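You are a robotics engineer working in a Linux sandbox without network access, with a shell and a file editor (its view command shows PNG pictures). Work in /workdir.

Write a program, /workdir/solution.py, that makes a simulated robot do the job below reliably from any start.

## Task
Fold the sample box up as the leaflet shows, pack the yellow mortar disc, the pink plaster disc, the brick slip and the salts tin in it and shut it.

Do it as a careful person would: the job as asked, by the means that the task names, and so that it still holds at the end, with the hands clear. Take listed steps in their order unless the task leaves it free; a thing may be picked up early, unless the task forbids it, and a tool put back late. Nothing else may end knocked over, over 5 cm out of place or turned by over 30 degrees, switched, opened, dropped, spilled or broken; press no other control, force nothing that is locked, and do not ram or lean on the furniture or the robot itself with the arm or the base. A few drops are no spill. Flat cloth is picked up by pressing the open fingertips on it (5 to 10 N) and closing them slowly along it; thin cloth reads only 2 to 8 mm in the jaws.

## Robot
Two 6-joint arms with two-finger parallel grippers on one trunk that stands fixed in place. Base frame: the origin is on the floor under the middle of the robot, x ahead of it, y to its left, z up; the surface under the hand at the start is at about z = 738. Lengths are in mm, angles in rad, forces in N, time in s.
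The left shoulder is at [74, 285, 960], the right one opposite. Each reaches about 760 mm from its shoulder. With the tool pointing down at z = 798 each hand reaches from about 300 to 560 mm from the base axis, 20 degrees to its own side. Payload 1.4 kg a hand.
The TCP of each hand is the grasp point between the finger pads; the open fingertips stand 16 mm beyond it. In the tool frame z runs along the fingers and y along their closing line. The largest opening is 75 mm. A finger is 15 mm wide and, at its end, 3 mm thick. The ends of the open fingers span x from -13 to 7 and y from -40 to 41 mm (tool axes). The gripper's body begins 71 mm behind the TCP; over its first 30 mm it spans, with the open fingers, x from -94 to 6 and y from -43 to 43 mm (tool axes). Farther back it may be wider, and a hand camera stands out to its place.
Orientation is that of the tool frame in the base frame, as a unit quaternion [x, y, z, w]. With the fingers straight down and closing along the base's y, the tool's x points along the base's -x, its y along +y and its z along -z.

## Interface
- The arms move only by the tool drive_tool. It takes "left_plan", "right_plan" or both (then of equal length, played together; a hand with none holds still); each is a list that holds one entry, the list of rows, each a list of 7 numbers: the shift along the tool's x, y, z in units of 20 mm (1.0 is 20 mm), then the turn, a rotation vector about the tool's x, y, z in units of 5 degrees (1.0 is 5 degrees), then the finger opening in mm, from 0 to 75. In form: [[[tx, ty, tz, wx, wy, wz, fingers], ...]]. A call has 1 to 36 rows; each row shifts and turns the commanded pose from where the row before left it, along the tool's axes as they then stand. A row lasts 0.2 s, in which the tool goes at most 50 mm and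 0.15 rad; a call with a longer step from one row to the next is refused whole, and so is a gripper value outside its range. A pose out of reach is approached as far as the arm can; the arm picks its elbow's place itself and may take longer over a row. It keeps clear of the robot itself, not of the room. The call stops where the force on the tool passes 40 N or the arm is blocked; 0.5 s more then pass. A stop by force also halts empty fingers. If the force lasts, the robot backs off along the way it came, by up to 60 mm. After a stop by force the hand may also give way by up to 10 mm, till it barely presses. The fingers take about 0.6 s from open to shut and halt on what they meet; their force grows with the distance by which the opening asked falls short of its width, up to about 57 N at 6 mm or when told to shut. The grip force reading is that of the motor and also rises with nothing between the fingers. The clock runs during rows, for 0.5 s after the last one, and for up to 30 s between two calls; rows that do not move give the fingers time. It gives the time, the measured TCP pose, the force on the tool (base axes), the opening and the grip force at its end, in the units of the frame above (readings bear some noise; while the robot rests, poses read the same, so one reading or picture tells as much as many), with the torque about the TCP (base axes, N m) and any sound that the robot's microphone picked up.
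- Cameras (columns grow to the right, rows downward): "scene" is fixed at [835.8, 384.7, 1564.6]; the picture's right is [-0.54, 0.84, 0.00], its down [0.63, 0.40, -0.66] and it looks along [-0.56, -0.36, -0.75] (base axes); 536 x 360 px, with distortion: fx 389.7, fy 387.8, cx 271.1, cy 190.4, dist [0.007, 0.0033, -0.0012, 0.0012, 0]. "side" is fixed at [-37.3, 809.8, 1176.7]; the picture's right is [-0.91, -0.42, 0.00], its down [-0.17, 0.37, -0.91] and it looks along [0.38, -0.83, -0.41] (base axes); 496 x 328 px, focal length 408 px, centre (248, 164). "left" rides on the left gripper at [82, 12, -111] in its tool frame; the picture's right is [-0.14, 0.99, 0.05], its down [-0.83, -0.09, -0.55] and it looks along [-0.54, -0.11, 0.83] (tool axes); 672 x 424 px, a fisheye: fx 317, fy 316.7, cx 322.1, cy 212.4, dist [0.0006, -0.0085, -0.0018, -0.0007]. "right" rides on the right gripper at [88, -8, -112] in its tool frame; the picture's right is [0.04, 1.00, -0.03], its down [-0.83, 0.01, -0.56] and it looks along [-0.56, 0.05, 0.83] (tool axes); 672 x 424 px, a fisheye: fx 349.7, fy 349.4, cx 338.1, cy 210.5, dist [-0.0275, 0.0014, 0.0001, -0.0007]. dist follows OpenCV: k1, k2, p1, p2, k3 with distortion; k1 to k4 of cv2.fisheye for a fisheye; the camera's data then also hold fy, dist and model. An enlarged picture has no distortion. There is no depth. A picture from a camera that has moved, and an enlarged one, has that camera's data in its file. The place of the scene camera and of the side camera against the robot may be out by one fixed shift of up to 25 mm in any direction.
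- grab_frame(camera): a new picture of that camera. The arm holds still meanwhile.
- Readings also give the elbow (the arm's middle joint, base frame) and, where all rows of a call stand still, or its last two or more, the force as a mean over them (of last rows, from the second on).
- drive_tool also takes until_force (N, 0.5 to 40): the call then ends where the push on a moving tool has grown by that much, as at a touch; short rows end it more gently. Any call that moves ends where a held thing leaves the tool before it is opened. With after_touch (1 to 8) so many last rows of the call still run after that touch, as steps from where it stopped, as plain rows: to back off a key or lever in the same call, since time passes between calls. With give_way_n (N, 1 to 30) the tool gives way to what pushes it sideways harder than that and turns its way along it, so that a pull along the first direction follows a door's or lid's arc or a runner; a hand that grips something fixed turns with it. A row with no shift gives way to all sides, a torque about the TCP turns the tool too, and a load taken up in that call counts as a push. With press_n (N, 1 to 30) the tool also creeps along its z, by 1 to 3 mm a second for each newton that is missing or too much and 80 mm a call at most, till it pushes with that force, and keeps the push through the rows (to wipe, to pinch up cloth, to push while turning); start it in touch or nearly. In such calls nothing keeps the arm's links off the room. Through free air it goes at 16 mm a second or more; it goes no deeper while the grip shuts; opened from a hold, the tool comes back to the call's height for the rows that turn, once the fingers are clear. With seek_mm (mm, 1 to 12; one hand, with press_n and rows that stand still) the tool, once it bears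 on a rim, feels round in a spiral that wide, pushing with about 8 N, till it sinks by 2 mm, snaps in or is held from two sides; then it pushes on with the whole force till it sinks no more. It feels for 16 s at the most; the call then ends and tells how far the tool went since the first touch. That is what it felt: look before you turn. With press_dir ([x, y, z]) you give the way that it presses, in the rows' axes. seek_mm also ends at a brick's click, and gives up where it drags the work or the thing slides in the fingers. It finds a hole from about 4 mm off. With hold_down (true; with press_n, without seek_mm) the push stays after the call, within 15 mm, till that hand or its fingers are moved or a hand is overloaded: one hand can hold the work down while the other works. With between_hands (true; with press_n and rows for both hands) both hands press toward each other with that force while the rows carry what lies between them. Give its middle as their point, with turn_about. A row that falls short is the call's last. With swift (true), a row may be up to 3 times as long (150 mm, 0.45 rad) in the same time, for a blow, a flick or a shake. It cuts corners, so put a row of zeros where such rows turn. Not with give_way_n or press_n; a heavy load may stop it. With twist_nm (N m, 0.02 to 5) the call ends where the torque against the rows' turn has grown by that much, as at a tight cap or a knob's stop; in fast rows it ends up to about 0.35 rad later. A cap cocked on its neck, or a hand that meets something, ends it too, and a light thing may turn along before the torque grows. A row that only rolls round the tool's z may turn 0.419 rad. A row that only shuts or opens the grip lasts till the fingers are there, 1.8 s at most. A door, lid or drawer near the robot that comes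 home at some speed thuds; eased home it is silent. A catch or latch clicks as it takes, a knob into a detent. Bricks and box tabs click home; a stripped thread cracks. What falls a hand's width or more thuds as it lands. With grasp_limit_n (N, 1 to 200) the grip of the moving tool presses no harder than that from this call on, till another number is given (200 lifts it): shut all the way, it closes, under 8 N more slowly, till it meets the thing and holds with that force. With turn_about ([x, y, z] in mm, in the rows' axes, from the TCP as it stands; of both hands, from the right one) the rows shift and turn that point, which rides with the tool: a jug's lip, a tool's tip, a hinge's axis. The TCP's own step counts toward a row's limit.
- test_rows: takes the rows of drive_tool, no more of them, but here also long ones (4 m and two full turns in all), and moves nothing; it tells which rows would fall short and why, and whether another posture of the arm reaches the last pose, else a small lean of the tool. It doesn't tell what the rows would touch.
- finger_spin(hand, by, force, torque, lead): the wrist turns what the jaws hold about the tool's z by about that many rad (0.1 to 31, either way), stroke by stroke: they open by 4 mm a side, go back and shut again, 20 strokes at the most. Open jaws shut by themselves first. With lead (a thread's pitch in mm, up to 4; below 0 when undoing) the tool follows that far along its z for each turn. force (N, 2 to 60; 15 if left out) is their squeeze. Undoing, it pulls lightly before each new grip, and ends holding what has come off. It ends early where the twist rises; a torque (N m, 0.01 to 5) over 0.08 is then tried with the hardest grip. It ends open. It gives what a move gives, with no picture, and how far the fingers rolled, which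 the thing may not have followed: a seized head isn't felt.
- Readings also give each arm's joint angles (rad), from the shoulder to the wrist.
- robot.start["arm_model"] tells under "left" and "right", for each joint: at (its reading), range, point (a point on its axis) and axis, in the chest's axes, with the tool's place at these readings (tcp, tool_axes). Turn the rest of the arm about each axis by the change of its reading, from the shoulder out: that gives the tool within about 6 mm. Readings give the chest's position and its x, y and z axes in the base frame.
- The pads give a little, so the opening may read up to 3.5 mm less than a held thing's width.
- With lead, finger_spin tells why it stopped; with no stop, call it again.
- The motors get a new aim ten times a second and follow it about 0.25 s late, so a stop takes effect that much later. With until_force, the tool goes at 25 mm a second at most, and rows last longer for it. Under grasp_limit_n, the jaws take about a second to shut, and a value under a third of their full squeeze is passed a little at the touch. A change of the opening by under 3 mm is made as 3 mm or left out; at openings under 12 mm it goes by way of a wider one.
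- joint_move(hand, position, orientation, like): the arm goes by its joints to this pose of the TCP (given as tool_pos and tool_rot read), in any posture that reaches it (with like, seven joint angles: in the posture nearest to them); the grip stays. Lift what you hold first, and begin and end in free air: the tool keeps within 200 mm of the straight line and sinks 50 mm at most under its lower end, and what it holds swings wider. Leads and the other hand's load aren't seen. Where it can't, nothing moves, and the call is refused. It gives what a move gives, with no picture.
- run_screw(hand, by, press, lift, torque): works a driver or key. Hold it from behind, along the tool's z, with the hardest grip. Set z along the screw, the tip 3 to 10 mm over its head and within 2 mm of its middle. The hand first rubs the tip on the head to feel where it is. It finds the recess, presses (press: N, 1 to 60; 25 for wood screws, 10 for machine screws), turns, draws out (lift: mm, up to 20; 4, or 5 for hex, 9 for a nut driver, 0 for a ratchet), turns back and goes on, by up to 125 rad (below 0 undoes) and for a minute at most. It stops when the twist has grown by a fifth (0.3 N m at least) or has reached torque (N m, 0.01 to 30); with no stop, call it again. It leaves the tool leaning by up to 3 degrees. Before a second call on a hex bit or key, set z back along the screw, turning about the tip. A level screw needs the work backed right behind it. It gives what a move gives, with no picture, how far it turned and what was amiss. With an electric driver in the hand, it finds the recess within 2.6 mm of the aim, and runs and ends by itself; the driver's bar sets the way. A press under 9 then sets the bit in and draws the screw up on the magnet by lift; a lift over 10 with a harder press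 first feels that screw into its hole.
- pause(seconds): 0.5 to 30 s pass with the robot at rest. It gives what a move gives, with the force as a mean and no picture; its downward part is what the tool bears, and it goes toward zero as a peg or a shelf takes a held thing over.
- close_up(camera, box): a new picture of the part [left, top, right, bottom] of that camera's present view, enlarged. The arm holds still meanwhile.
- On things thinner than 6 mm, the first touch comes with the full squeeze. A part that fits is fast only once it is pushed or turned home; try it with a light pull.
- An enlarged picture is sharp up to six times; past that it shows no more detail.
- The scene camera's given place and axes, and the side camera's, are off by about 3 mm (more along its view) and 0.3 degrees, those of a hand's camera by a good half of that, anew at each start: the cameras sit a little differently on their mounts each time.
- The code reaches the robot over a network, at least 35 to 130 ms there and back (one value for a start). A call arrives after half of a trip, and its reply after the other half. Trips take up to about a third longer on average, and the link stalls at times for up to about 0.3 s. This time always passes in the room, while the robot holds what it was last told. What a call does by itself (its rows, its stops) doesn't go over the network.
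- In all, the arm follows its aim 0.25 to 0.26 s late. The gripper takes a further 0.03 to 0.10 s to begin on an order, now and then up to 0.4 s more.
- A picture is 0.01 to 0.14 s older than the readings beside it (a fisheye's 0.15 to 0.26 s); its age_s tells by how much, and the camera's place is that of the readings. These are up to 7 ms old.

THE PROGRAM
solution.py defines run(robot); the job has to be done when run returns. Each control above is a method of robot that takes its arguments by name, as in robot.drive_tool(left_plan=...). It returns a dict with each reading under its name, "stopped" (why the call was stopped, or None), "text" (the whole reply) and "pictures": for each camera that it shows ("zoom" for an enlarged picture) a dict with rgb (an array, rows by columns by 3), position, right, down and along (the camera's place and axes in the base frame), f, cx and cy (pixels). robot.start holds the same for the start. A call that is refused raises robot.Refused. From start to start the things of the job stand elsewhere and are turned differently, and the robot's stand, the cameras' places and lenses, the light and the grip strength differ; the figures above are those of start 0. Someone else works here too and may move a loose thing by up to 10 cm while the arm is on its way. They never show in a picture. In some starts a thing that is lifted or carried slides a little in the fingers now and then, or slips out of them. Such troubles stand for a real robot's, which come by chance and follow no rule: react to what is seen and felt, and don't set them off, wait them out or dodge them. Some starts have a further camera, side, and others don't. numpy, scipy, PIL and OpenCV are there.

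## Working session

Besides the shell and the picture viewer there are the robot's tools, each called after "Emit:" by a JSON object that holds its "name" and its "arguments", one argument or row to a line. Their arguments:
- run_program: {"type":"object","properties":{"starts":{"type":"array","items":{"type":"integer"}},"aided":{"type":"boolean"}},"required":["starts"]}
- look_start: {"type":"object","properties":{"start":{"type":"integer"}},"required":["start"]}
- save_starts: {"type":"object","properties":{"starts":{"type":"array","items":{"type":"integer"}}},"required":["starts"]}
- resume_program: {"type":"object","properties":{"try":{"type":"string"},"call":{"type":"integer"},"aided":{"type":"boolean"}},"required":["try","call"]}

Start 0 reads:
clock: 0.0
left_tool_pos: [274.1, 25.5, 951.1]
left_tool_rot: [0.003, 1.0, -0.002, 0.01]
left_wrist_force: [-0.1, 1.3, 0.8]
left_torque: [0.01, 0.0, 0.02]
left_opening: 74.9
left_grip_force: 0.1
left_joint angles: [0.822, 0.393, 0.0, 1.464, 1.269, 1.583, 0.817]
left_elbow: [143.0, 211.0, 1204.1]
right_tool_pos: [275.6, -282.1, 949.0]
right_tool_rot: [0.0, 1.0, 0.005, 0.003]
right_wrist_force: [-0.6, -0.3, 0.0]
right_torque: [0.01, -0.03, -0.01]
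right_opening: 74.9
right_grip_force: 0.1
right_joint angles: [0.063, -0.042, 0.0, 1.99, 1.187, 1.56, 0.063]
right_elbow: [69.0, -299.1, 1224.0]
chest position: [0.1, -0.1, 960.2]
chest axes: [[1.0, 0.0, 0.0], [0.0, 1.0, 0.0], [0.0, 0.0, 1.0]]
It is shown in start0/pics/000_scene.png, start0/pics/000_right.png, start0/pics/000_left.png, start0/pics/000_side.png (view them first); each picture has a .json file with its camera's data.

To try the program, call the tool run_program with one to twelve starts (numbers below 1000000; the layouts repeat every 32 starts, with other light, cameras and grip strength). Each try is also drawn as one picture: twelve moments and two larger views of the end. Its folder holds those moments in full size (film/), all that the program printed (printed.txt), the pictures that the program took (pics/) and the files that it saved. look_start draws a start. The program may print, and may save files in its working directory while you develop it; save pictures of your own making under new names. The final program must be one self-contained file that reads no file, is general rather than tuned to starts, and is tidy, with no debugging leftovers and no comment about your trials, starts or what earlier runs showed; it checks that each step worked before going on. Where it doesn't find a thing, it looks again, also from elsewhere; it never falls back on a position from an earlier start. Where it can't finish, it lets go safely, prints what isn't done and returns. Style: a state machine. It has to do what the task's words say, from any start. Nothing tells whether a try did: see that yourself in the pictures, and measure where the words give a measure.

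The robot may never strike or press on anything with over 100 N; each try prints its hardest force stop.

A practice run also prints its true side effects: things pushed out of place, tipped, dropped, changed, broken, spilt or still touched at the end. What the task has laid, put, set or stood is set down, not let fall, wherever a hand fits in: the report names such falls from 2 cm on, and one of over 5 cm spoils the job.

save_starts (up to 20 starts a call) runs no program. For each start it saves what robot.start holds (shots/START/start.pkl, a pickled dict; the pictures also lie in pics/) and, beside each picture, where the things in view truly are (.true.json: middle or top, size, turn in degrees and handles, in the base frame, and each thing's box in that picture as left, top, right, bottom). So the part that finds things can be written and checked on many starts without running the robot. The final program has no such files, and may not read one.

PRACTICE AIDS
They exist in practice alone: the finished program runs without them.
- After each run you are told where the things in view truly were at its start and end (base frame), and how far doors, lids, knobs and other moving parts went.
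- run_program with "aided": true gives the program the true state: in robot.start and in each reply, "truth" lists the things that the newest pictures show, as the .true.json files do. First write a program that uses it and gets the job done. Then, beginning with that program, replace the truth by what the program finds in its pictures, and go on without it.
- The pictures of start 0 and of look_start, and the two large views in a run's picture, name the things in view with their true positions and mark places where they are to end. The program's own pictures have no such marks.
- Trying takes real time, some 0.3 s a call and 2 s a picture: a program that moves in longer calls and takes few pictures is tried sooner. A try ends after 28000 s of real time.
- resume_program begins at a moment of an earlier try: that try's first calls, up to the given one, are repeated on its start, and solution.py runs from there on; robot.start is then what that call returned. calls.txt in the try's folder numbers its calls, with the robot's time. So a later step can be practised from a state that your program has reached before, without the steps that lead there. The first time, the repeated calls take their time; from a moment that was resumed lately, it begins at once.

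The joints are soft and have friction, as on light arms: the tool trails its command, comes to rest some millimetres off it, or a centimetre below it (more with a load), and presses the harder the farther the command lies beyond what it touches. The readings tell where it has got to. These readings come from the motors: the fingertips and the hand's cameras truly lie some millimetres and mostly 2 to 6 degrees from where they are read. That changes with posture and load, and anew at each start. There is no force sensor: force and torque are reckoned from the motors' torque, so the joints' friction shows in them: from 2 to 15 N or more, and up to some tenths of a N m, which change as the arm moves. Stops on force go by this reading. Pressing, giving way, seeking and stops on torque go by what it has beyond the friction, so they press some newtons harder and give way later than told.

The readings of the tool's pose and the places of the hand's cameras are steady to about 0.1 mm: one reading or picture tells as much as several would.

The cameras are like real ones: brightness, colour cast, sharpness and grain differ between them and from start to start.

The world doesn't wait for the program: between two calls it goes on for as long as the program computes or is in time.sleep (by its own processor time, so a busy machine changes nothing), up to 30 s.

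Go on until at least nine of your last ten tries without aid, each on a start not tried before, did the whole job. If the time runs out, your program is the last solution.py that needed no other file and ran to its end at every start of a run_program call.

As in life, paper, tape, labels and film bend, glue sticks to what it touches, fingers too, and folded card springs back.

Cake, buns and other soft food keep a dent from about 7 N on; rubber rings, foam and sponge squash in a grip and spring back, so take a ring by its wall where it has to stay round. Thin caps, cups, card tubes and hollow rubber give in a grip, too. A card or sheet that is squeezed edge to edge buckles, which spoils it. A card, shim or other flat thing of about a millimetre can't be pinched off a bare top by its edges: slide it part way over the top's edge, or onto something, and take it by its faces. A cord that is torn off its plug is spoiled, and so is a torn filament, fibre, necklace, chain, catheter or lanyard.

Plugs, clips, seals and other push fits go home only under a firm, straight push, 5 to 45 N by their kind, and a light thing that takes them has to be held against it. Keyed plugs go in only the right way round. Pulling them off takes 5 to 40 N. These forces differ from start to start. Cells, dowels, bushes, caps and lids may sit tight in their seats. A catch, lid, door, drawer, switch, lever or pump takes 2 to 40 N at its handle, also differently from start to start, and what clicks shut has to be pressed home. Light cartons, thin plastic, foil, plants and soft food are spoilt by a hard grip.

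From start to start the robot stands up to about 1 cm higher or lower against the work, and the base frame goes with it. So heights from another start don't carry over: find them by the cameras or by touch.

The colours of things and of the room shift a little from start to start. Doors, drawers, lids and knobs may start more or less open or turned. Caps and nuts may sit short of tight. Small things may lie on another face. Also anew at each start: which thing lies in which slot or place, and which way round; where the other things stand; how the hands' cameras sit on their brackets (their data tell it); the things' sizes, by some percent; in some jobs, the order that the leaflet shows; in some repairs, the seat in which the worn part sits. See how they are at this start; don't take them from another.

```bash
cd /workdir && ls -laR . | head -50 && for f in start0/pics/*.json; do echo $f; cat $f; echo; done; nproc; free -g; python3 -c "import cv2, scipy, numpy; print(cv2.__version__, scipy.__version__, numpy.__version__)"; pip list 2>/dev/null
```

```text
.:
total 16
drwxr-xr-x  4 agent agent 4096 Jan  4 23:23 .
drwxr-xr-x 22 root  root  4096 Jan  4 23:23 ..
drwxr-xr-x  2 agent agent 4096 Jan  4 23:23 pics
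drwxr-xr-x  3 agent agent 4096 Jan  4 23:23 start0

./pics:
total 8
drwxr-xr-x 2 agent agent 4096 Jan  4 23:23 .
drwxr-xr-x 4 agent agent 4096 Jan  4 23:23 ..

./start0:
total 12
drwxr-xr-x 3 agent agent 4096 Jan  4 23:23 .
drwxr-xr-x 4 agent agent 4096 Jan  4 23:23 ..
drwxr-xr-x 2 agent agent 4096 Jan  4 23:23 pics

./start0/pics:
total 1384
drwxr-xr-x 2 agent agent   4096 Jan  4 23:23 .
drwxr-xr-x 3 agent agent   4096 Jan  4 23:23 ..
-rw-r--r-- 1 agent agent    273 Jan  1  1970 000_left.json
-rw-r--r-- 1 agent agent 448073 Jan  1  1970 000_left.png
-rw-r--r-- 1 agent agent    271 Jan  1  1970 000_right.json
-rw-r--r-- 1 agent agent 353309 Jan  1  1970 000_right.png
-rw-r--r-- 1 agent agent    273 Jan  1  1970 000_scene.json
-rw-r--r-- 1 agent agent 309008 Jan  1  1970 000_scene.png
-rw-r--r-- 1 agent agent    196 Jan  1  1970 000_side.json
-rw-r--r-- 1 agent agent 271976 Jan  1  1970 000_side.png
start0/pics/000_left.json
{"position": [191.7, 38.8, 1060.7], "right": [0.143, 0.9887, -0.0451], "down": [0.817, -0.0921, 0.5692], "along": [0.5587, -0.1182, -0.8209], "f": 317.0, "cx": 322.1, "cy": 212.4, "fy": 316.7, "dist": [0.0006, -0.0085, -0.0018, -0.0007], "model": "fisheye", "age_s": 0.201}
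start0/pics/000_right.json
{"position": [186.2, -290.6, 1059.5], "right": [-0.04, 0.9982, 0.0461], "down": [0.824, 0.0069, 0.5665], "along": [0.5651, 0.0607, -0.8228], "f": 349.7, "cx": 338.1, "cy": 210.5, "fy": 349.4, "dist": [-0.0275, 0.0014, 0.0001, -0.0007], "model": "fisheye", "age_s": 0.203}
start0/pics/000_scene.json
{"position": [835.8, 384.7, 1564.6], "right": [-0.5367, 0.8438, 0.0], "down": [0.6308, 0.4012, -0.6642], "along": [-0.5605, -0.3565, -0.7475], "f": 389.7, "cx": 271.1, "cy": 190.4, "fy": 387.8, "dist": [0.007, 0.0033, -0.0012, 0.0012, 0], "model": "radial", "age_s": 0.049}
start0/pics/000_side.json
{"position": [-37.3, 809.8, 1176.7], "right": [-0.9087, -0.4175, 0.0], "down": [-0.1695, 0.3689, -0.9139], "along": [0.3815, -0.8304, -0.406], "f": 407.7, "cx": 248.0, "cy": 164.0, "age_s": 0.035}
2
               total        used        free      shared  buff/cache   available
Mem:               3           0           3           0           0           3
Swap:              0           0           0
4.12.0 1.16.1 2.3.5
```

View /workdir/start0/pics/000_scene.png

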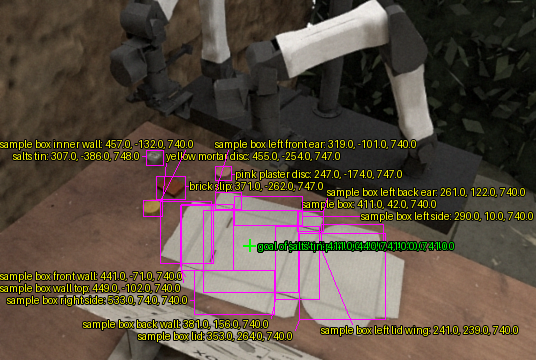

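View /workdir/start0/pics/000_right.png

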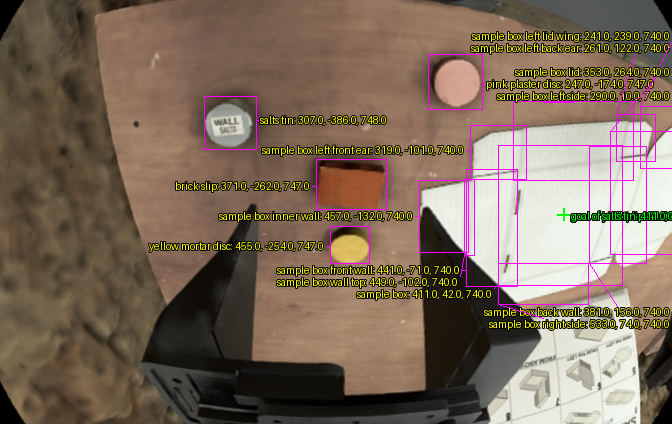

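View /workdir/start0/pics/000_left.png

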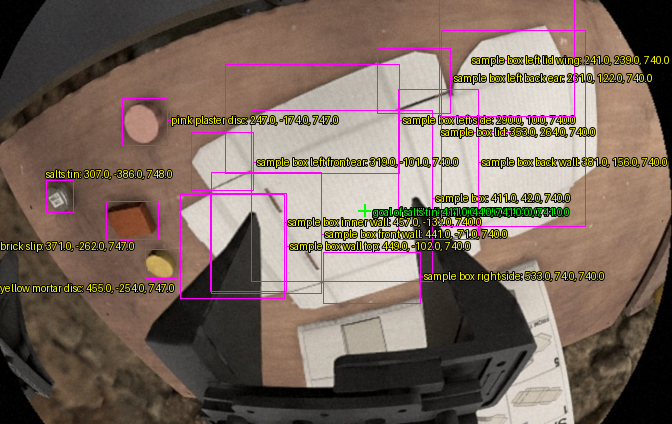

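View /workdir/start0/pics/000_side.png

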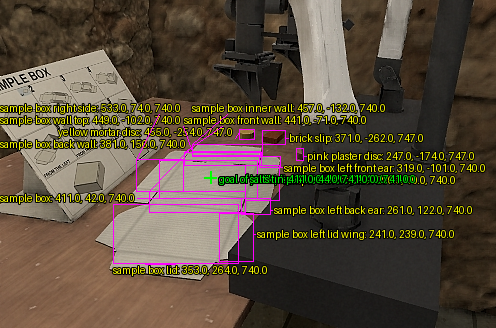

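Emit:
{"name": "save_starts", "arguments": {
  "starts": [0,1,2,3,4,5,6,7,8,9,10,11,12,13,14,15]
}}

```text
shots/0: start.pkl, pics/000_scene.true.json, pics/000_right.true.json, pics/000_left.true.json, pics/000_side.true.json
shots/1: start.pkl, pics/000_scene.true.json, pics/000_right.true.json, pics/000_left.true.json, pics/000_side.true.json
shots/2: start.pkl, pics/000_scene.true.json, pics/000_right.true.json, pics/000_left.true.json, pics/000_side.true.json
shots/3: start.pkl, pics/000_scene.true.json, pics/000_right.true.json, pics/000_left.true.json, pics/000_side.true.json
shots/4: start.pkl, pics/000_scene.true.json, pics/000_right.true.json, pics/000_left.true.json, pics/000_side.true.json
shots/5: start.pkl, pics/000_scene.true.json, pics/000_right.true.json, pics/000_left.true.json, pics/000_side.true.json
shots/6: start.pkl, pics/000_scene.true.json, pics/000_right.true.json, pics/000_left.true.json, pics/000_side.true.json
shots/7: start.pkl, pics/000_scene.true.json, pics/000_right.true.json, pics/000_left.true.json, pics/000_side.true.json
shots/8: start.pkl, pics/000_scene.true.json, pics/000_right.true.json, pics/000_left.true.json, pics/000_side.true.json
shots/9: start.pkl, pics/000_scene.true.json, pics/000_right.true.json, pics/000_left.true.json, pics/000_side.true.json
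shots/10: start.pkl, pics/000_scene.true.json, pics/000_right.true.json, pics/000_left.true.json, pics/000_side.true.json
shots/11: start.pkl, pics/000_scene.true.json, pics/000_right.true.json, pics/000_left.true.json, pics/000_side.true.json
shots/12: start.pkl, pics/000_scene.true.json, pics/000_right.true.json, pics/000_left.true.json, pics/000_side.true.json
shots/13: start.pkl, pics/000_scene.true.json, pics/000_right.true.json, pics/000_left.true.json, pics/000_side.true.json
shots/14: start.pkl, pics/000_scene.true.json, pics/000_right.true.json, pics/000_left.true.json, pics/000_side.true.json
shots/15: start.pkl, pics/000_scene.true.json, pics/000_right.true.json, pics/000_left.true.json, pics/000_side.true.json
```

```bash
cd /workdir && ls shots/0 shots/0/pics; cat shots/0/pics/000_scene.true.json; echo; python3 -c "
import pickle
d=pickle.load(open('shots/0/start.pkl','rb'))
for k,v in d.items():
    if k=='pictures':
        for c,p in v.items(): print(c,{a:(b if a!='rgb' else b.shape) for a,b in p.items()})
    else: print(k,v)
"
```

```text
shots/0:
pics
start.pkl

shots/0/pics:
000_left.json
000_left.png
000_left.true.json
000_right.json
000_right.png
000_right.true.json
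000_scene.json
000_scene.png
000_scene.true.json
000_side.json
000_side.png
000_side.true.json
{"time_s": 0.0, "things": [{"name": "sample box", "centre": [411.0, 42.0, 740.0], "size": [194.0, 178.0, 3.0], "yaw": 15.0, "tilt": 0, "foot_top_z": [738.0, 741.0], "box": [203, 210, 298, 292]}, {"name": "yellow mortar disc", "centre": [455.0, -254.0, 747.0], "size": [46.0, 46.0, 17.0], "yaw": 60.0, "tilt": 0, "foot_top_z": [738.0, 755.0], "box": [143, 200, 162, 216]}, {"name": "sample box inside", "top": [411.0, 44.0, 741.0], "size": [168.0, 141.0], "yaw": 15.0}, {"name": "pink plaster disc", "centre": [247.0, -174.0, 747.0], "size": [46.0, 46.0, 17.0], "yaw": -177.0, "tilt": 0, "foot_top_z": [738.0, 755.0], "box": [215, 166, 231, 180]}, {"name": "brick slip", "centre": [371.0, -262.0, 747.0], "size": [67.0, 46.0, 18.0], "yaw": 89.0, "tilt": 0, "foot_top_z": [738.0, 756.0], "box": [156, 176, 185, 199]}, {"name": "salts tin", "centre": [307.0, -386.0, 748.0], "size": [48.0, 48.0, 19.0], "yaw": 97.0, "tilt": 0, "foot_top_z": [738.0, 757.0], "box": [146, 150, 163, 165]}, {"name": "sample box left side", "centre": [290.0, 10.0, 740.0], "moves": "turns", "axis": [-0.25, 0.97, 0.0], "pivot": [317.0, 17.0, 740.0], "now": 0.0, "shut_open": [90.0, 0.0], "box": [234, 196, 302, 225]}, {"name": "sample box left back ear", "centre": [261.0, 122.0, 740.0], "handles": [[266.0, 147.0, 740.0]], "moves": "turns", "axis": [0.97, 0.25, 0.0], "pivot": [267.0, 93.0, 740.0], "now": 0.0, "shut_open": [90.0, 0.0], "box": [297, 211, 323, 231]}, {"name": "sample box left front ear", "centre": [319.0, -101.0, 740.0], "handles": [[336.0, -120.0, 740.0]], "moves": "turns", "axis": [-0.97, -0.25, 0.0], "pivot": [311.0, -73.0, 740.0], "now": -0.0, "shut_open": [90.0, 0.0], "box": [215, 192, 241, 209]}, {"name":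 "sample box back wall", "centre": [381.0, 156.0, 740.0], "moves": "turns", "axis": [0.97, 0.25, 0.0], "pivot": [388.0, 129.0, 740.0], "now": -0.0, "shut_open": [90.0, 0.0], "box": [275, 226, 319, 299]}, {"name": "sample box front wall", "centre": [441.0, -71.0, 740.0], "moves": "turns", "axis": [-0.97, -0.25, 0.0], "pivot": [434.0, -44.0, 740.0], "now": -0.0, "shut_open": [90.0, 0.0], "box": [181, 204, 233, 270]}, {"name": "sample box left lid wing", "centre": [241.0, 239.0, 740.0], "handles": [[221.0, 246.0, 740.0]], "moves": "turns", "axis": [-0.25, 0.97, 0.0], "pivot": [263.0, 241.0, 740.0], "now": 0.0, "shut_open": [90.0, 0.0], "box": [321, 224, 383, 249]}, {"name": "sample box wall top", "centre": [449.0, -102.0, 740.0], "moves": "turns", "axis": [-0.97, -0.25, 0.0], "pivot": [448.0, -98.0, 740.0], "now": -0.0, "shut_open": [90.0, 0.0], "box": [180, 205, 213, 263]}, {"name": "sample box inner wall", "centre": [457.0, -132.0, 740.0], "handles": [[462.0, -151.0, 740.0]], "moves": "turns", "axis": [-0.97, -0.25, 0.0], "pivot": [450.0, -105.0, 740.0], "now": -0.0, "shut_open": [90.0, 0.0], "box": [160, 201, 211, 263]}, {"name": "sample box lid", "centre": [353.0, 264.0, 740.0], "moves": "turns", "axis": [0.97, 0.25, 0.0], "pivot": [374.0, 183.0, 740.0], "now": 0.0, "shut_open": [90.0, 0.0], "box": [299, 233, 385, 319]}, {"name": "sample box right side", "centre": [533.0, 74.0, 740.0], "moves": "turns", "axis": [0.25, -0.97, 0.0], "pivot": [505.0, 67.0, 740.0], "now": 0.0, "shut_open": [90.0, 0.0], "box": [194, 270, 274, 314]}]}
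stopped None
text clock: 0.0
left_tool_pos: [274.1, 25.5, 951.1]
left_tool_rot: [0.003, 1.0, -0.002, 0.01]
left_wrist_force: [-0.1, 1.3, 0.8]
left_torque: [0.01, 0.0, 0.02]
left_opening: 74.9
left_grip_force: 0.1
left_joint angles: [0.822, 0.393, 0.0, 1.464, 1.269, 1.583, 0.817]
left_elbow: [143.0, 211.0, 1204.1]
right_tool_pos: [275.6, -282.1, 949.0]
right_tool_rot: [0.0, 1.0, 0.005, 0.003]
right_wrist_force: [-0.6, -0.3, 0.0]
right_torque: [0.01, -0.03, -0.01]
right_opening: 74.9
right_grip_force: 0.1
right_joint angles: [0.063, -0.042, 0.0, 1.99, 1.187, 1.56, 0.063]
right_elbow: [69.0, -299.1, 1224.0]
chest position: [0.1, -0.1, 960.2]
chest axes: [[1.0, 0.0, 0.0], [0.0, 1.0, 0.0], [0.0, 0.0, 1.0]]
clock 0.0
left_tool_pos [274.1, 25.5, 951.1]
left_tool_rot [0.003, 1.0, -0.002, 0.01]
left_wrist_force [-0.1, 1.3, 0.8]
left_torque [0.01, 0.0, 0.02]
left_opening 74.9
left_grip_force 0.1
left_joint angles [0.822, 0.393, 0.0, 1.464, 1.269, 1.583, 0.817]
left_elbow [143.0, 211.0, 1204.1]
right_tool_pos [275.6, -282.1, 949.0]
right_tool_rot [0.0, 1.0, 0.005, 0.003]
right_wrist_force [-0.6, -0.3, 0.0]
right_torque [0.01, -0.03, -0.01]
right_opening 74.9
right_grip_force 0.1
right_joint angles [0.063, -0.042, 0.0, 1.99, 1.187, 1.56, 0.063]
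right_elbow [69.0, -299.1, 1224.0]
chest position [0.1, -0.1, 960.2]
chest axes [[1.0, 0.0, 0.0], [0.0, 1.0, 0.0], [0.0, 0.0, 1.0]]
scene {'position': array([ 835.8,  384.7, 1564.6]), 'right': array([-0.5367,  0.8438,  0.    ]), 'down': array([ 0.6308,  0.4012, -0.6642]), 'along': array([-0.5605, -0.3565, -0.7475]), 'f': 389.7, 'cx': 271.1, 'cy': 190.4, 'fy': 387.8, 'dist': array([ 0.007 ,  0.0033, -0.0012,  0.0012,  0.    ]), 'model': 'radial', 'age_s': 0.049, 'rgb': (360, 536, 3)}
right {'position': array([ 186.2, -290.6, 1059.5]), 'right': array([-0.04  ,  0.9982,  0.0461]), 'down': array([0.824 , 0.0069, 0.5665]), 'along': array([ 0.5651,  0.0607, -0.8228]), 'f': 349.7, 'cx': 338.1, 'cy': 210.5, 'fy': 349.4, 'dist': array([-0.0275,  0.0014,  0.0001, -0.0007]), 'model': 'fisheye', 'age_s': 0.203, 'rgb': (424, 672, 3)}
left {'position': array([ 191.7,   38.8, 1060.7]), 'right': array([ 0.143 ,  0.9887, -0.0451]), 'down': array([ 0.817 , -0.0921,  0.5692]), 'along': array([ 0.5587, -0.1182, -0.8209]), 'f': 317.0, 'cx': 322.1, 'cy': 212.4, 'fy': 316.7, 'dist': array([ 0.0006, -0.0085, -0.0018, -0.0007]), 'model': 'fisheye', 'age_s': 0.201, 'rgb': (424, 672, 3)}
side {'position': array([ -37.3,  809.8, 1176.7]), 'right': array([-0.9087, -0.4175,  0.    ]), 'down': array([-0.1695,  0.3689, -0.9139]), 'along': array([ 0.3815, -0.8304, -0.406 ]), 'f': 407.7, 'cx': 248.0, 'cy': 164.0, 'age_s': 0.035, 'rgb': (328, 496, 3)}
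arm_model {'left': {'at': [0.82135, 0.39322, 0.0, 1.46451, 1.26816, 1.58249, 0.81664], 'range': [[-2.58309, 3.01942], [-1.53589, 2.05949], [0.0, 0.0], [0.03491, 3.05433], [-1.53589, 1.53589], [0.03491, 3.10669], [-2.05949, 2.05949]], 'point': [[60.0, 300.0, -40.9], [73.6, 285.3, 0.0], [73.6, 285.3, 0.0], [142.5, 211.3, 243.8], [314.2, 26.8, 232.0], [341.9, -2.9, 158.7], [315.7, 25.9, 122.7]], 'axis': [[0.0, 0.0, -1.0], [0.732, 0.6813, 0.0], [0.0, 0.0, 0.0], [0.732, 0.6813, 0.0], [0.732, 0.6813, 0.0], [0.6812, -0.732, 0.0156], [-0.0191, 0.0035, 0.9998]], 'slides': [False, False, False, False, False, False, False], 'tcp': [274.2, 25.6, -9.1], 'tool_axes': [[-0.9998, 0.0045, -0.0192], [0.0046, 1.0, -0.0034], [0.0191, -0.0035, -0.9998]]}, 'right': {'at': [0.06231, -0.04276, 0.0, 1.98985, 1.18735, 1.56032, 0.06283], 'range': [[-2.58309, 3.01942], [-1.53589, 2.05949], [0.0, 0.0], [0.03491, 3.05433], [-1.53589, 1.53589], [0.03491, 3.10669], [-2.05949, 2.05949]], 'point': [[60.0, -300.0, -40.9], [80.0, -298.7, 0.0], [80.0, -298.7, 0.0], [68.7, -299.4, 263.8], [318.1, -283.8, 229.5], [358.1, -281.4, 155.8], [318.9, -283.5, 120.2]], 'axis': [[0.0, 0.0, 1.0], [-0.0624, 0.9981, 0.0], [0.0, 0.0, 0.0], [-0.0624, 0.9981, 0.0], [-0.0624, 0.9981, 0.0], [-0.998, -0.0624, -0.0072], [0.0065, 0.0109, -0.9999]], 'slides': [False, False, False, False, False, False, False], 'tcp': [275.7, -282.0, -11.0], 'tool_axes': [[-1.0, 0.0004, -0.0065], [0.0003, 0.9999, 0.0109], [0.0065, 0.0109, -0.9999]]}}
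```

Emit:
{"name": "save_starts", "arguments": {
  "starts": [16,17,18,19,20,21,22,23,24,25,26,27,28,29,30,31]
}}

```text
shots/16: start.pkl, pics/000_scene.true.json, pics/000_right.true.json, pics/000_left.true.json, pics/000_side.true.json
shots/17: start.pkl, pics/000_scene.true.json, pics/000_right.true.json, pics/000_left.true.json, pics/000_side.true.json
shots/18: start.pkl, pics/000_scene.true.json, pics/000_right.true.json, pics/000_left.true.json, pics/000_side.true.json
shots/19: start.pkl, pics/000_scene.true.json, pics/000_right.true.json, pics/000_left.true.json, pics/000_side.true.json
shots/20: start.pkl, pics/000_scene.true.json, pics/000_right.true.json, pics/000_left.true.json, pics/000_side.true.json
shots/21: start.pkl, pics/000_scene.true.json, pics/000_right.true.json, pics/000_left.true.json, pics/000_side.true.json
shots/22: start.pkl, pics/000_scene.true.json, pics/000_right.true.json, pics/000_left.true.json, pics/000_side.true.json
shots/23: start.pkl, pics/000_scene.true.json, pics/000_right.true.json, pics/000_left.true.json, pics/000_side.true.json
shots/24: start.pkl, pics/000_scene.true.json, pics/000_right.true.json, pics/000_left.true.json, pics/000_side.true.json
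shots/25: start.pkl, pics/000_scene.true.json, pics/000_right.true.json, pics/000_left.true.json, pics/000_side.true.json
shots/26: start.pkl, pics/000_scene.true.json, pics/000_right.true.json, pics/000_left.true.json, pics/000_side.true.json
shots/27: start.pkl, pics/000_scene.true.json, pics/000_right.true.json, pics/000_left.true.json, pics/000_side.true.json
shots/28: start.pkl, pics/000_scene.true.json, pics/000_right.true.json, pics/000_left.true.json, pics/000_side.true.json
shots/29: start.pkl, pics/000_scene.true.json, pics/000_right.true.json, pics/000_left.true.json, pics/000_side.true.json
shots/30: start.pkl, pics/000_scene.true.json, pics/000_right.true.json, pics/000_left.true.json, pics/000_side.true.json
shots/31: start.pkl, pics/000_scene.true.json, pics/000_right.true.json, pics/000_left.true.json, pics/000_side.true.json
```

```bash
cd /workdir && mkdir -p dev && cat > dev/summ.py <<'E'
import json,glob,pickle,numpy as np
for s in range(32):
    th={}
    for f in glob.glob(f'shots/{s}/pics/*.true.json'):
        for t in json.load(open(f))['things']: th[t['name']]=t
    d=pickle.load(open(f'shots/{s}/start.pkl','rb'))
    b=th['sample box']
    print(s,list(d['pictures']),b['centre'],b['size'],b['yaw'],th['sample box inside']['size'], d['left_tool_pos'],d['right_tool_pos'],d['chest position'])
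    print('    ',[(n.split()[0],th[n]['centre'],th[n]['size'],th[n]['yaw'],th[n]['tilt']) for n in th if not n.startswith('sample')])
    if s==0:
        for n in th: print(th[n])
E
python3 dev/summ.py
python3 - <<'E'
from PIL import Image
import pickle
W=Image.new('RGB',(536*4,360*4))
for s in range(16):
    d=pickle.load(open(f'/workdir/shots/{s}/start.pkl','rb'))
    W.paste(Image.fromarray(d['pictures']['scene']['rgb']),(536*(s%4),360*(s//4)))
W.save('/workdir/dev/m.png')
E
```

```text
0 ['scene', 'right', 'left', 'side'] [411.0, 42.0, 740.0] [194.0, 178.0, 3.0] 15.0 [168.0, 141.0] [274.1, 25.5, 951.1] [275.6, -282.1, 949.0] [0.1, -0.1, 960.2]
     [('yellow', [455.0, -254.0, 747.0], [46.0, 46.0, 17.0], 60.0, 0), ('pink', [247.0, -174.0, 747.0], [46.0, 46.0, 17.0], -177.0, 0), ('brick', [371.0, -262.0, 747.0], [67.0, 46.0, 18.0], 89.0, 0), ('salts', [307.0, -386.0, 748.0], [48.0, 48.0, 19.0], 97.0, 0)]
{'name': 'sample box', 'centre': [411.0, 42.0, 740.0], 'size': [194.0, 178.0, 3.0], 'yaw': 15.0, 'tilt': 0, 'foot_top_z': [738.0, 741.0], 'box': [251, 110, 432, 281]}
{'name': 'yellow mortar disc', 'centre': [455.0, -254.0, 747.0], 'size': [46.0, 46.0, 17.0], 'yaw': 60.0, 'tilt': 0, 'foot_top_z': [738.0, 755.0], 'box': [145, 249, 177, 278]}
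{'name': 'sample box inside', 'top': [411.0, 44.0, 741.0], 'size': [168.0, 141.0], 'yaw': 15.0}
{'name': 'pink plaster disc', 'centre': [247.0, -174.0, 747.0], 'size': [46.0, 46.0, 17.0], 'yaw': -177.0, 'tilt': 0, 'foot_top_z': [738.0, 755.0], 'box': [122, 98, 167, 145]}
{'name': 'brick slip', 'centre': [371.0, -262.0, 747.0], 'size': [67.0, 46.0, 18.0], 'yaw': 89.0, 'tilt': 0, 'foot_top_z': [738.0, 756.0], 'box': [106, 201, 158, 239]}
{'name': 'salts tin', 'centre': [307.0, -386.0, 748.0], 'size': [48.0, 48.0, 19.0], 'yaw': 97.0, 'tilt': 0, 'foot_top_z': [738.0, 757.0], 'box': [46, 180, 73, 212]}
{'name': 'sample box left side', 'centre': [290.0, 10.0, 740.0], 'moves': 'turns', 'axis': [-0.25, 0.97, 0.0], 'pivot': [317.0, 17.0, 740.0], 'now': 0.0, 'shut_open': [90.0, 0.0], 'box': [225, 64, 399, 173]}
{'name': 'sample box left back ear', 'centre': [261.0, 122.0, 740.0], 'handles': [[266.0, 147.0, 740.0]], 'moves': 'turns', 'axis': [0.97, 0.25, 0.0], 'pivot': [267.0, 93.0, 740.0], 'now': 0.0, 'shut_open': [90.0, 0.0], 'box': [377, 48, 450, 113]}
{'name': 'sample box left front ear', 'centre': [319.0, -101.0, 740.0], 'handles': [[336.0, -120.0, 740.0]], 'moves': 'turns', 'axis': [-0.97, -0.25, 0.0], 'pivot': [311.0, -73.0, 740.0], 'now': -0.0, 'shut_open': [90.0, 0.0], 'box': [191, 132, 253, 190]}
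{'name': 'sample box back wall', 'centre': [381.0, 156.0, 740.0], 'moves': 'turns', 'axis': [0.97, 0.25, 0.0], 'pivot': [388.0, 129.0, 740.0], 'now': -0.0, 'shut_open': [90.0, 0.0], 'box': [398, 89, 478, 239]}
{'name': 'sample box front wall', 'centre': [441.0, -71.0, 740.0], 'moves': 'turns', 'axis': [-0.97, -0.25, 0.0], 'pivot': [434.0, -44.0, 740.0], 'now': -0.0, 'shut_open': [90.0, 0.0], 'box': [211, 172, 321, 293]}
{'name': 'sample box left lid wing', 'centre': [241.0, 239.0, 740.0], 'handles': [[221.0, 246.0, 740.0]], 'moves': 'turns', 'axis': [-0.25, 0.97, 0.0], 'pivot': [263.0, 241.0, 740.0], 'now': 0.0, 'shut_open': [90.0, 0.0], 'box': [439, -1, 574, 116]}
{'name': 'sample box wall top', 'centre': [449.0, -102.0, 740.0], 'moves': 'turns', 'axis': [-0.97, -0.25, 0.0], 'pivot': [448.0, -98.0, 740.0], 'now': -0.0, 'shut_open': [90.0, 0.0], 'box': [210, 193, 286, 291]}
{'name': 'sample box inner wall', 'centre': [457.0, -132.0, 740.0], 'handles': [[462.0, -151.0, 740.0]], 'moves': 'turns', 'axis': [-0.97, -0.25, 0.0], 'pivot': [450.0, -105.0, 740.0], 'now': -0.0, 'shut_open': [90.0, 0.0], 'box': [180, 194, 284, 298]}
{'name': 'sample box lid', 'centre': [353.0, 264.0, 740.0], 'moves': 'turns', 'axis': [0.97, 0.25, 0.0], 'pivot': [374.0, 183.0, 740.0], 'now': 0.0, 'shut_open': [90.0, 0.0], 'box': [441, 30, 585, 226]}
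{'name': 'sample box right side', 'centre': [533.0, 74.0, 740.0], 'moves': 'turns', 'axis': [0.25, -0.97, 0.0], 'pivot': [505.0, 67.0, 740.0], 'now': 0.0, 'shut_open': [90.0, 0.0], 'box': [323, 252, 420, 303]}
1 ['scene', 'right', 'left', 'side'] [336.0, 193.0, 741.0] [177.0, 188.0, 3.0] 17.0 [150.0, 151.0] [320.9, 94.7, 952.3] [314.6, -109.7, 979.2] [0.0, -0.0, 960.1]
     [('yellow', [358.0, -335.0, 749.0], [53.0, 53.0, 17.0], 167.0, 0), ('pink', [448.0, -155.0, 749.0], [53.0, 53.0, 17.0], -20.0, 0), ('brick', [455.0, 5.0, 752.0], [70.0, 49.0, 18.0], 9.0, 5), ('salts', [271.0, -141.0, 750.0], [50.0, 50.0, 20.0], -53.0, 0)]
2 ['scene', 'right', 'left', 'side'] [398.0, 148.0, 740.0] [185.0, 190.0, 3.0] -1.0 [158.0, 154.0] [320.2, 99.5, 951.7] [308.4, -128.5, 978.9] [0.0, -0.2, 959.9]
     [('yellow', [419.0, -169.0, 747.0], [53.0, 53.0, 18.0], 104.0, 0), ('pink', [603.0, -43.0, 747.0], [53.0, 53.0, 18.0], 130.0, 0), ('brick', [482.0, -92.0, 747.0], [61.0, 42.0, 18.0], -38.0, 0), ('salts', [546.0, -139.0, 748.0], [52.0, 52.0, 19.0], -129.0, 0)]
3 ['scene', 'right', 'left', 'side'] [276.0, 236.0, 734.0] [200.0, 193.0, 3.0] 19.0 [173.0, 156.0] [294.8, 156.0, 988.0] [322.8, -81.6, 946.3] [-0.0, -0.1, 959.9]
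     [('yellow', [409.0, -129.0, 742.0], [51.0, 51.0, 18.0], 162.0, 0), ('pink', [309.0, -147.0, 742.0], [51.0, 51.0, 18.0], -144.0, 0), ('brick', [426.0, 38.0, 743.0], [64.0, 44.0, 19.0], -173.0, 0), ('salts', [481.0, -83.0, 742.0], [48.0, 48.0, 18.0], 80.0, 0)]
4 ['scene', 'right', 'left', 'side'] [361.0, 325.0, 744.0] [180.0, 182.0, 3.0] 9.0 [153.0, 145.0] [281.4, 279.0, 1000.8] [273.2, 2.7, 955.1] [-0.1, 0.0, 960.0]
     [('yellow', [339.0, -103.0, 751.0], [49.0, 49.0, 17.0], -129.0, 0), ('pink', [291.0, 6.0, 751.0], [49.0, 49.0, 17.0], -63.0, 0), ('brick', [424.0, 38.0, 752.0], [62.0, 43.0, 19.0], 138.0, 0), ('salts', [431.0, -80.0, 752.0], [50.0, 50.0, 20.0], 16.0, 0)]
5 ['scene', 'right', 'left', 'side'] [354.0, 36.0, 734.0] [195.0, 198.0, 3.0] 17.0 [169.0, 161.0] [275.0, 6.7, 945.1] [273.3, -283.8, 991.0] [0.0, -0.2, 959.7]
     [('yellow', [345.0, -464.0, 742.0], [53.0, 53.0, 19.0], -93.0, 0), ('pink', [269.0, -212.0, 742.0], [53.0, 53.0, 19.0], 38.0, 0), ('brick', [338.0, -301.0, 741.0], [66.0, 46.0, 18.0], -80.0, 0), ('salts', [379.0, -228.0, 741.0], [50.0, 50.0, 18.0], -31.0, 0)]
6 ['scene', 'right', 'left', 'side'] [354.0, 275.0, 750.0] [193.0, 202.0, 3.0] 24.0 [166.0, 165.0] [293.9, 265.4, 960.7] [269.1, -39.8, 962.6] [-0.1, -0.2, 959.9]
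     [('yellow', [336.0, -40.0, 758.0], [51.0, 51.0, 19.0], -167.0, 0), ('pink', [414.0, -32.0, 758.0], [51.0, 51.0, 19.0], 123.0, 0), ('brick', [274.0, 8.0, 757.0], [63.0, 44.0, 17.0], 118.0, 0), ('salts', [500.0, -100.0, 758.0], [52.0, 52.0, 18.0], 1.0, 0)]
7 ['scene', 'right', 'left', 'side'] [293.0, 232.0, 750.0] [175.0, 191.0, 3.0] -2.0 [149.0, 154.0] [367.1, 203.1, 960.9] [318.7, -98.4, 961.9] [-0.1, -0.1, 960.0]
     [('yellow', [326.0, -119.0, 758.0], [48.0, 48.0, 18.0], -100.0, 0), ('pink', [389.0, -104.0, 758.0], [48.0, 48.0, 18.0], -73.0, 0), ('brick', [466.0, 31.0, 758.0], [67.0, 47.0, 18.0], -6.0, 0), ('salts', [545.0, 118.0, 759.0], [53.0, 53.0, 20.0], -173.0, 0)]
8 ['scene', 'right', 'left', 'side'] [429.0, 143.0, 747.0] [177.0, 202.0, 3.0] 26.0 [150.0, 165.0] [308.0, 128.0, 986.0] [353.3, -175.6, 957.0] [-0.1, 0.0, 960.0]
     [('yellow', [635.0, -102.0, 755.0], [50.0, 50.0, 19.0], -23.0, 0), ('pink', [487.0, -252.0, 755.0], [50.0, 50.0, 19.0], -43.0, 0), ('brick', [387.0, -112.0, 755.0], [61.0, 42.0, 19.0], -109.0, 0), ('salts', [292.0, -275.0, 754.0], [46.0, 46.0, 18.0], 51.0, 0)]
9 ['scene', 'right', 'left', 'side'] [485.0, -46.0, 750.0] [189.0, 173.0, 3.0] 9.0 [162.0, 136.0] [275.3, -5.7, 962.9] [274.6, -283.7, 1002.0] [-0.1, 0.1, 959.9]
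     [('yellow', [432.0, -298.0, 758.0], [53.0, 53.0, 17.0], -17.0, 0), ('pink', [287.0, -111.0, 758.0], [53.0, 53.0, 17.0], 149.0, 0), ('brick', [341.0, -335.0, 759.0], [61.0, 42.0, 19.0], 45.0, 0), ('salts', [347.0, -221.0, 758.0], [50.0, 50.0, 19.0], 52.0, 0)]
10 ['scene', 'right', 'left', 'side'] [485.0, 269.0, 747.0] [185.0, 184.0, 3.0] 14.0 [158.0, 147.0] [283.3, 177.7, 1017.4] [263.7, -70.4, 985.6] [0.0, 0.0, 960.1]
     [('yellow', [704.0, 51.0, 754.0], [52.0, 52.0, 18.0], -86.0, 0), ('pink', [478.0, -128.0, 754.0], [52.0, 52.0, 18.0], 21.0, 0), ('brick', [542.0, 0.0, 755.0], [67.0, 46.0, 19.0], 13.0, 0), ('salts', [417.0, 14.0, 755.0], [48.0, 48.0, 20.0], 43.0, 0)]
11 ['scene', 'right', 'left', 'side'] [520.0, 164.0, 751.0] [205.0, 171.0, 3.0] 16.0 [179.0, 134.0] [258.4, 85.7, 1012.2] [245.5, -483.3, 988.2] [0.0, 0.0, 960.0]
     [('yellow', [580.0, -93.0, 759.0], [49.0, 49.0, 18.0], 99.0, 0), ('pink', [405.0, -289.0, 759.0], [49.0, 49.0, 18.0], 76.0, 0), ('brick', [503.0, -286.0, 759.0], [67.0, 47.0, 18.0], -109.0, 0), ('salts', [678.0, -231.0, 759.0], [48.0, 48.0, 18.0], 142.0, 0)]
12 ['scene', 'right', 'left', 'side'] [509.0, 125.0, 744.0] [213.0, 173.0, 3.0] 11.0 [186.0, 136.0] [268.8, 42.4, 956.7] [318.7, -233.5, 955.0] [0.1, 0.0, 960.0]
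     [('yellow', [351.0, -354.0, 752.0], [49.0, 49.0, 18.0], 176.0, 0), ('pink', [645.0, -230.0, 752.0], [49.0, 49.0, 18.0], -19.0, 0), ('brick', [445.0, -130.0, 751.0], [61.0, 42.0, 17.0], -62.0, 0), ('salts', [559.0, -161.0, 753.0], [46.0, 46.0, 20.0], -125.0, 0)]
13 ['scene', 'right', 'left', 'side'] [388.0, 280.0, 731.0] [192.0, 175.0, 3.0] -10.0 [166.0, 138.0] [320.6, 224.2, 973.5] [295.0, -410.3, 939.7] [-0.1, 0.1, 960.1]
     [('yellow', [323.0, 11.0, 738.0], [51.0, 51.0, 17.0], -59.0, 0), ('pink', [340.0, -96.0, 738.0], [51.0, 51.0, 17.0], 103.0, 0), ('brick', [441.0, -4.0, 740.0], [69.0, 47.0, 19.0], 42.0, 0), ('salts', [544.0, -35.0, 739.0], [54.0, 54.0, 18.0], -122.0, 0)]
14 ['scene', 'right', 'left', 'side'] [530.0, 278.0, 739.0] [175.0, 198.0, 3.0] 51.0 [148.0, 161.0] [352.1, 183.5, 950.5] [272.3, -451.2, 1002.4] [0.1, -0.1, 960.1]
     [('yellow', [547.0, -6.0, 747.0], [50.0, 50.0, 19.0], -93.0, 0), ('pink', [451.0, -127.0, 747.0], [50.0, 50.0, 19.0], -64.0, 0), ('brick', [642.0, -121.0, 747.0], [65.0, 45.0, 19.0], -8.0, 0), ('salts', [555.0, -326.0, 747.0], [49.0, 49.0, 19.0], -88.0, 0)]
15 ['scene', 'right', 'left', 'side'] [444.0, 236.0, 744.0] [183.0, 198.0, 3.0] 7.0 [156.0, 161.0] [348.2, 186.8, 954.6] [326.8, -76.6, 955.3] [-0.1, -0.0, 960.1]
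     [('yellow', [481.0, -39.0, 752.0], [47.0, 47.0, 19.0], -170.0, 0), ('pink', [340.0, -127.0, 752.0], [47.0, 47.0, 19.0], -56.0, 0), ('brick', [403.0, -27.0, 751.0], [62.0, 43.0, 18.0], 17.0, 0), ('salts', [240.0, -91.0, 752.0], [51.0, 51.0, 19.0], 172.0, 0)]
16 ['scene', 'right', 'left', 'side'] [496.0, 179.0, 741.0] [203.0, 167.0, 3.0] -37.0 [177.0, 130.0] [318.2, 104.8, 955.2] [289.0, -165.6, 1012.9] [0.0, -0.0, 959.9]
     [('yellow', [283.0, -67.0, 749.0], [47.0, 47.0, 19.0], -42.0, 0), ('pink', [307.0, -210.0, 749.0], [47.0, 47.0, 19.0], -146.0, 0), ('brick', [384.0, -84.0, 748.0], [68.0, 47.0, 18.0], -78.0, 0), ('salts', [483.0, -311.0, 749.0], [52.0, 52.0, 19.0], 25.0, 0)]
17 ['scene', 'right', 'left', 'side'] [538.0, -62.0, 746.0] [195.0, 167.0, 3.0] 33.0 [168.0, 130.0] [273.1, -14.3, 959.8] [268.4, -318.2, 977.9] [0.0, 0.1, 960.0]
     [('yellow', [669.0, -314.0, 753.0], [50.0, 50.0, 18.0], 82.0, 0), ('pink', [286.0, -341.0, 753.0], [50.0, 50.0, 18.0], -72.0, 0), ('brick', [437.0, -295.0, 753.0], [65.0, 45.0, 18.0], 19.0, 0), ('salts', [344.0, -265.0, 753.0], [48.0, 48.0, 18.0], 160.0, 0)]
18 ['scene', 'right', 'left', 'side'] [452.0, 278.0, 745.0] [193.0, 182.0, 3.0] -6.0 [166.0, 145.0] [305.1, 136.7, 957.0] [275.9, -443.4, 954.4] [0.0, 0.1, 959.9]
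     [('yellow', [485.0, -147.0, 752.0], [52.0, 52.0, 17.0], 129.0, 0), ('pink', [345.0, -106.0, 752.0], [52.0, 52.0, 17.0], -54.0, 0), ('brick', [607.0, -194.0, 753.0], [64.0, 44.0, 19.0], -6.0, 0), ('salts', [565.0, -52.0, 753.0], [50.0, 50.0, 18.0], 83.0, 0)]
19 ['scene', 'right', 'left', 'side'] [511.0, 37.0, 738.0] [182.0, 197.0, 3.0] 5.0 [155.0, 160.0] [272.8, 37.4, 949.1] [208.7, -517.4, 947.5] [-0.1, -0.1, 960.0]
     [('yellow', [547.0, -335.0, 746.0], [48.0, 48.0, 18.0], -20.0, 0), ('pink', [570.0, -441.0, 746.0], [48.0, 48.0, 18.0], 148.0, 0), ('brick', [598.0, -256.0, 745.0], [64.0, 45.0, 17.0], -129.0, 0), ('salts', [447.0, -200.0, 746.0], [46.0, 46.0, 19.0], 99.0, 0)]
20 ['scene', 'right', 'left', 'side'] [443.0, 61.0, 740.0] [208.0, 181.0, 3.0] 7.0 [181.0, 144.0] [269.8, 37.6, 951.5] [353.5, -300.9, 949.7] [-0.0, 0.2, 960.0]
     [('yellow', [240.0, -47.0, 747.0], [50.0, 50.0, 18.0], 73.0, 0), ('pink', [504.0, -267.0, 747.0], [50.0, 50.0, 18.0], 70.0, 0), ('brick', [308.0, -179.0, 747.0], [70.0, 49.0, 17.0], 107.0, 0), ('salts', [200.0, -149.0, 748.0], [47.0, 47.0, 20.0], -157.0, 0)]
21 ['scene', 'right', 'left', 'side'] [321.0, 172.0, 744.0] [207.0, 192.0, 3.0] -5.0 [181.0, 155.0] [260.4, 78.8, 982.6] [330.3, -217.2, 981.2] [-0.0, -0.0, 959.9]
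     [('yellow', [405.0, -360.0, 751.0], [53.0, 53.0, 18.0], -170.0, 0), ('pink', [311.0, -288.0, 751.0], [53.0, 53.0, 18.0], 43.0, 0), ('brick', [488.0, -207.0, 751.0], [64.0, 44.0, 17.0], -13.0, 0), ('salts', [345.0, -120.0, 752.0], [53.0, 53.0, 20.0], -108.0, 0)]
22 ['scene', 'right', 'left', 'side'] [453.0, 199.0, 748.0] [179.0, 196.0, 3.0] 39.0 [152.0, 159.0] [252.7, 100.3, 1021.5] [305.1, -136.9, 959.4] [-0.1, 0.1, 960.1]
     [('yellow', [317.0, -234.0, 756.0], [50.0, 50.0, 19.0], -121.0, 0), ('pink', [582.0, -28.0, 756.0], [50.0, 50.0, 19.0], -10.0, 0), ('brick', [539.0, -201.0, 756.0], [63.0, 44.0, 19.0], -62.0, 0), ('salts', [479.0, -77.0, 756.0], [52.0, 52.0, 18.0], -48.0, 0)]
23 ['scene', 'right', 'left', 'side'] [440.0, 117.0, 735.0] [206.0, 192.0, 3.0] -4.0 [179.0, 155.0] [266.8, 69.2, 1008.5] [283.6, -176.3, 1011.3] [0.0, 0.1, 959.9]
     [('yellow', [220.0, -47.0, 744.0], [47.0, 47.0, 19.0], 143.0, 0), ('pink', [289.0, -146.0, 744.0], [47.0, 47.0, 19.0], -151.0, 0), ('brick', [524.0, -166.0, 743.0], [64.0, 44.0, 18.0], 23.0, 0), ('salts', [414.0, -291.0, 744.0], [49.0, 49.0, 20.0], -175.0, 0)]
24 ['scene', 'right', 'left', 'side'] [441.0, 174.0, 735.0] [210.0, 171.0, 3.0] 51.0 [183.0, 134.0] [322.9, 80.5, 947.2] [344.0, -192.5, 945.9] [-0.0, -0.0, 959.9]
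     [('yellow', [383.0, -129.0, 742.0], [49.0, 49.0, 18.0], -89.0, 0), ('pink', [375.0, -281.0, 742.0], [49.0, 49.0, 18.0], 10.0, 0), ('brick', [511.0, -193.0, 742.0], [67.0, 46.0, 17.0], -169.0, 0), ('salts', [624.0, -120.0, 743.0], [50.0, 50.0, 20.0], 154.0, 0)]
25 ['scene', 'right', 'left', 'side'] [493.0, 114.0, 745.0] [174.0, 180.0, 3.0] -33.0 [148.0, 143.0] [264.1, 77.5, 998.3] [330.5, -215.8, 956.4] [0.1, -0.1, 959.8]
     [('yellow', [385.0, -244.0, 752.0], [52.0, 52.0, 17.0], 76.0, 0), ('pink', [290.0, -237.0, 752.0], [52.0, 52.0, 17.0], 74.0, 0), ('brick', [324.0, -145.0, 752.0], [65.0, 45.0, 18.0], -55.0, 0), ('salts', [400.0, -139.0, 753.0], [48.0, 48.0, 19.0], 64.0, 0)]
26 ['scene', 'right', 'left', 'side'] [384.0, 194.0, 735.0] [212.0, 184.0, 3.0] -16.0 [186.0, 147.0] [367.2, 151.8, 945.5] [312.0, -113.8, 985.0] [0.2, -0.1, 959.9]
     [('yellow', [267.0, -134.0, 742.0], [53.0, 53.0, 17.0], -85.0, 0), ('pink', [577.0, -52.0, 742.0], [53.0, 53.0, 17.0], 141.0, 0), ('brick', [385.0, -254.0, 742.0], [68.0, 47.0, 17.0], -28.0, 0), ('salts', [446.0, -100.0, 742.0], [49.0, 49.0, 18.0], 103.0, 0)]
27 ['scene', 'right', 'left', 'side'] [351.0, 211.0, 737.0] [201.0, 201.0, 3.0] 67.0 [175.0, 164.0] [322.9, 95.3, 948.9] [358.0, -164.9, 948.7] [-0.1, -0.2, 959.9]
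     [('yellow', [323.0, -97.0, 745.0], [51.0, 51.0, 19.0], -78.0, 0), ('pink', [342.0, -268.0, 745.0], [51.0, 51.0, 19.0], -152.0, 0), ('brick', [503.0, -98.0, 744.0], [69.0, 48.0, 17.0], -25.0, 0), ('salts', [432.0, -26.0, 745.0], [52.0, 52.0, 18.0], 3.0, 0)]
28 ['scene', 'right', 'left', 'side'] [427.0, 260.0, 748.0] [175.0, 181.0, 3.0] 33.0 [149.0, 144.0] [348.1, 270.8, 958.6] [321.3, -98.8, 958.5] [-0.1, 0.2, 959.8]
     [('yellow', [389.0, -39.0, 756.0], [50.0, 50.0, 18.0], 70.0, 0), ('pink', [522.0, -31.0, 756.0], [50.0, 50.0, 18.0], 54.0, 0), ('brick', [563.0, -130.0, 757.0], [69.0, 48.0, 19.0], 18.0, 0), ('salts', [640.0, 63.0, 757.0], [54.0, 54.0, 19.0], 131.0, 0)]
29 ['scene', 'right', 'left', 'side'] [419.0, 216.0, 740.0] [212.0, 177.0, 3.0] -15.0 [186.0, 140.0] [363.7, 158.0, 951.8] [325.6, -76.6, 951.2] [0.2, -0.0, 959.9]
     [('yellow', [539.0, -47.0, 748.0], [51.0, 51.0, 18.0], -170.0, 0), ('pink', [609.0, 36.0, 748.0], [51.0, 51.0, 18.0], 161.0, 0), ('brick', [379.0, -100.0, 747.0], [69.0, 48.0, 17.0], 4.0, 0), ('salts', [577.0, -208.0, 748.0], [52.0, 52.0, 19.0], -33.0, 0)]
30 ['scene', 'right', 'left', 'side'] [502.0, -62.0, 735.0] [180.0, 172.0, 3.0] -20.0 [153.0, 135.0] [274.9, -16.5, 946.9] [287.9, -270.5, 972.8] [0.0, 0.0, 960.1]
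     [('yellow', [421.0, -287.0, 743.0], [50.0, 50.0, 19.0], -167.0, 0), ('pink', [296.0, -291.0, 743.0], [50.0, 50.0, 19.0], -121.0, 0), ('brick', [347.0, -354.0, 742.0], [69.0, 48.0, 18.0], -32.0, 0), ('salts', [521.0, -308.0, 742.0], [50.0, 50.0, 19.0], 96.0, 0)]
31 ['scene', 'right', 'left', 'side'] [398.0, 126.0, 736.0] [186.0, 178.0, 3.0] -14.0 [159.0, 141.0] [322.1, 93.1, 948.0] [319.8, -231.2, 1021.0] [0.1, -0.2, 960.0]
     [('yellow', [308.0, -139.0, 744.0], [54.0, 54.0, 17.0], -177.0, 0), ('pink', [381.0, -132.0, 744.0], [54.0, 54.0, 17.0], -171.0, 0), ('brick', [340.0, -250.0, 744.0], [64.0, 44.0, 18.0], 146.0, 0), ('salts', [525.0, -291.0, 745.0], [53.0, 53.0, 19.0], 11.0, 0)]
```

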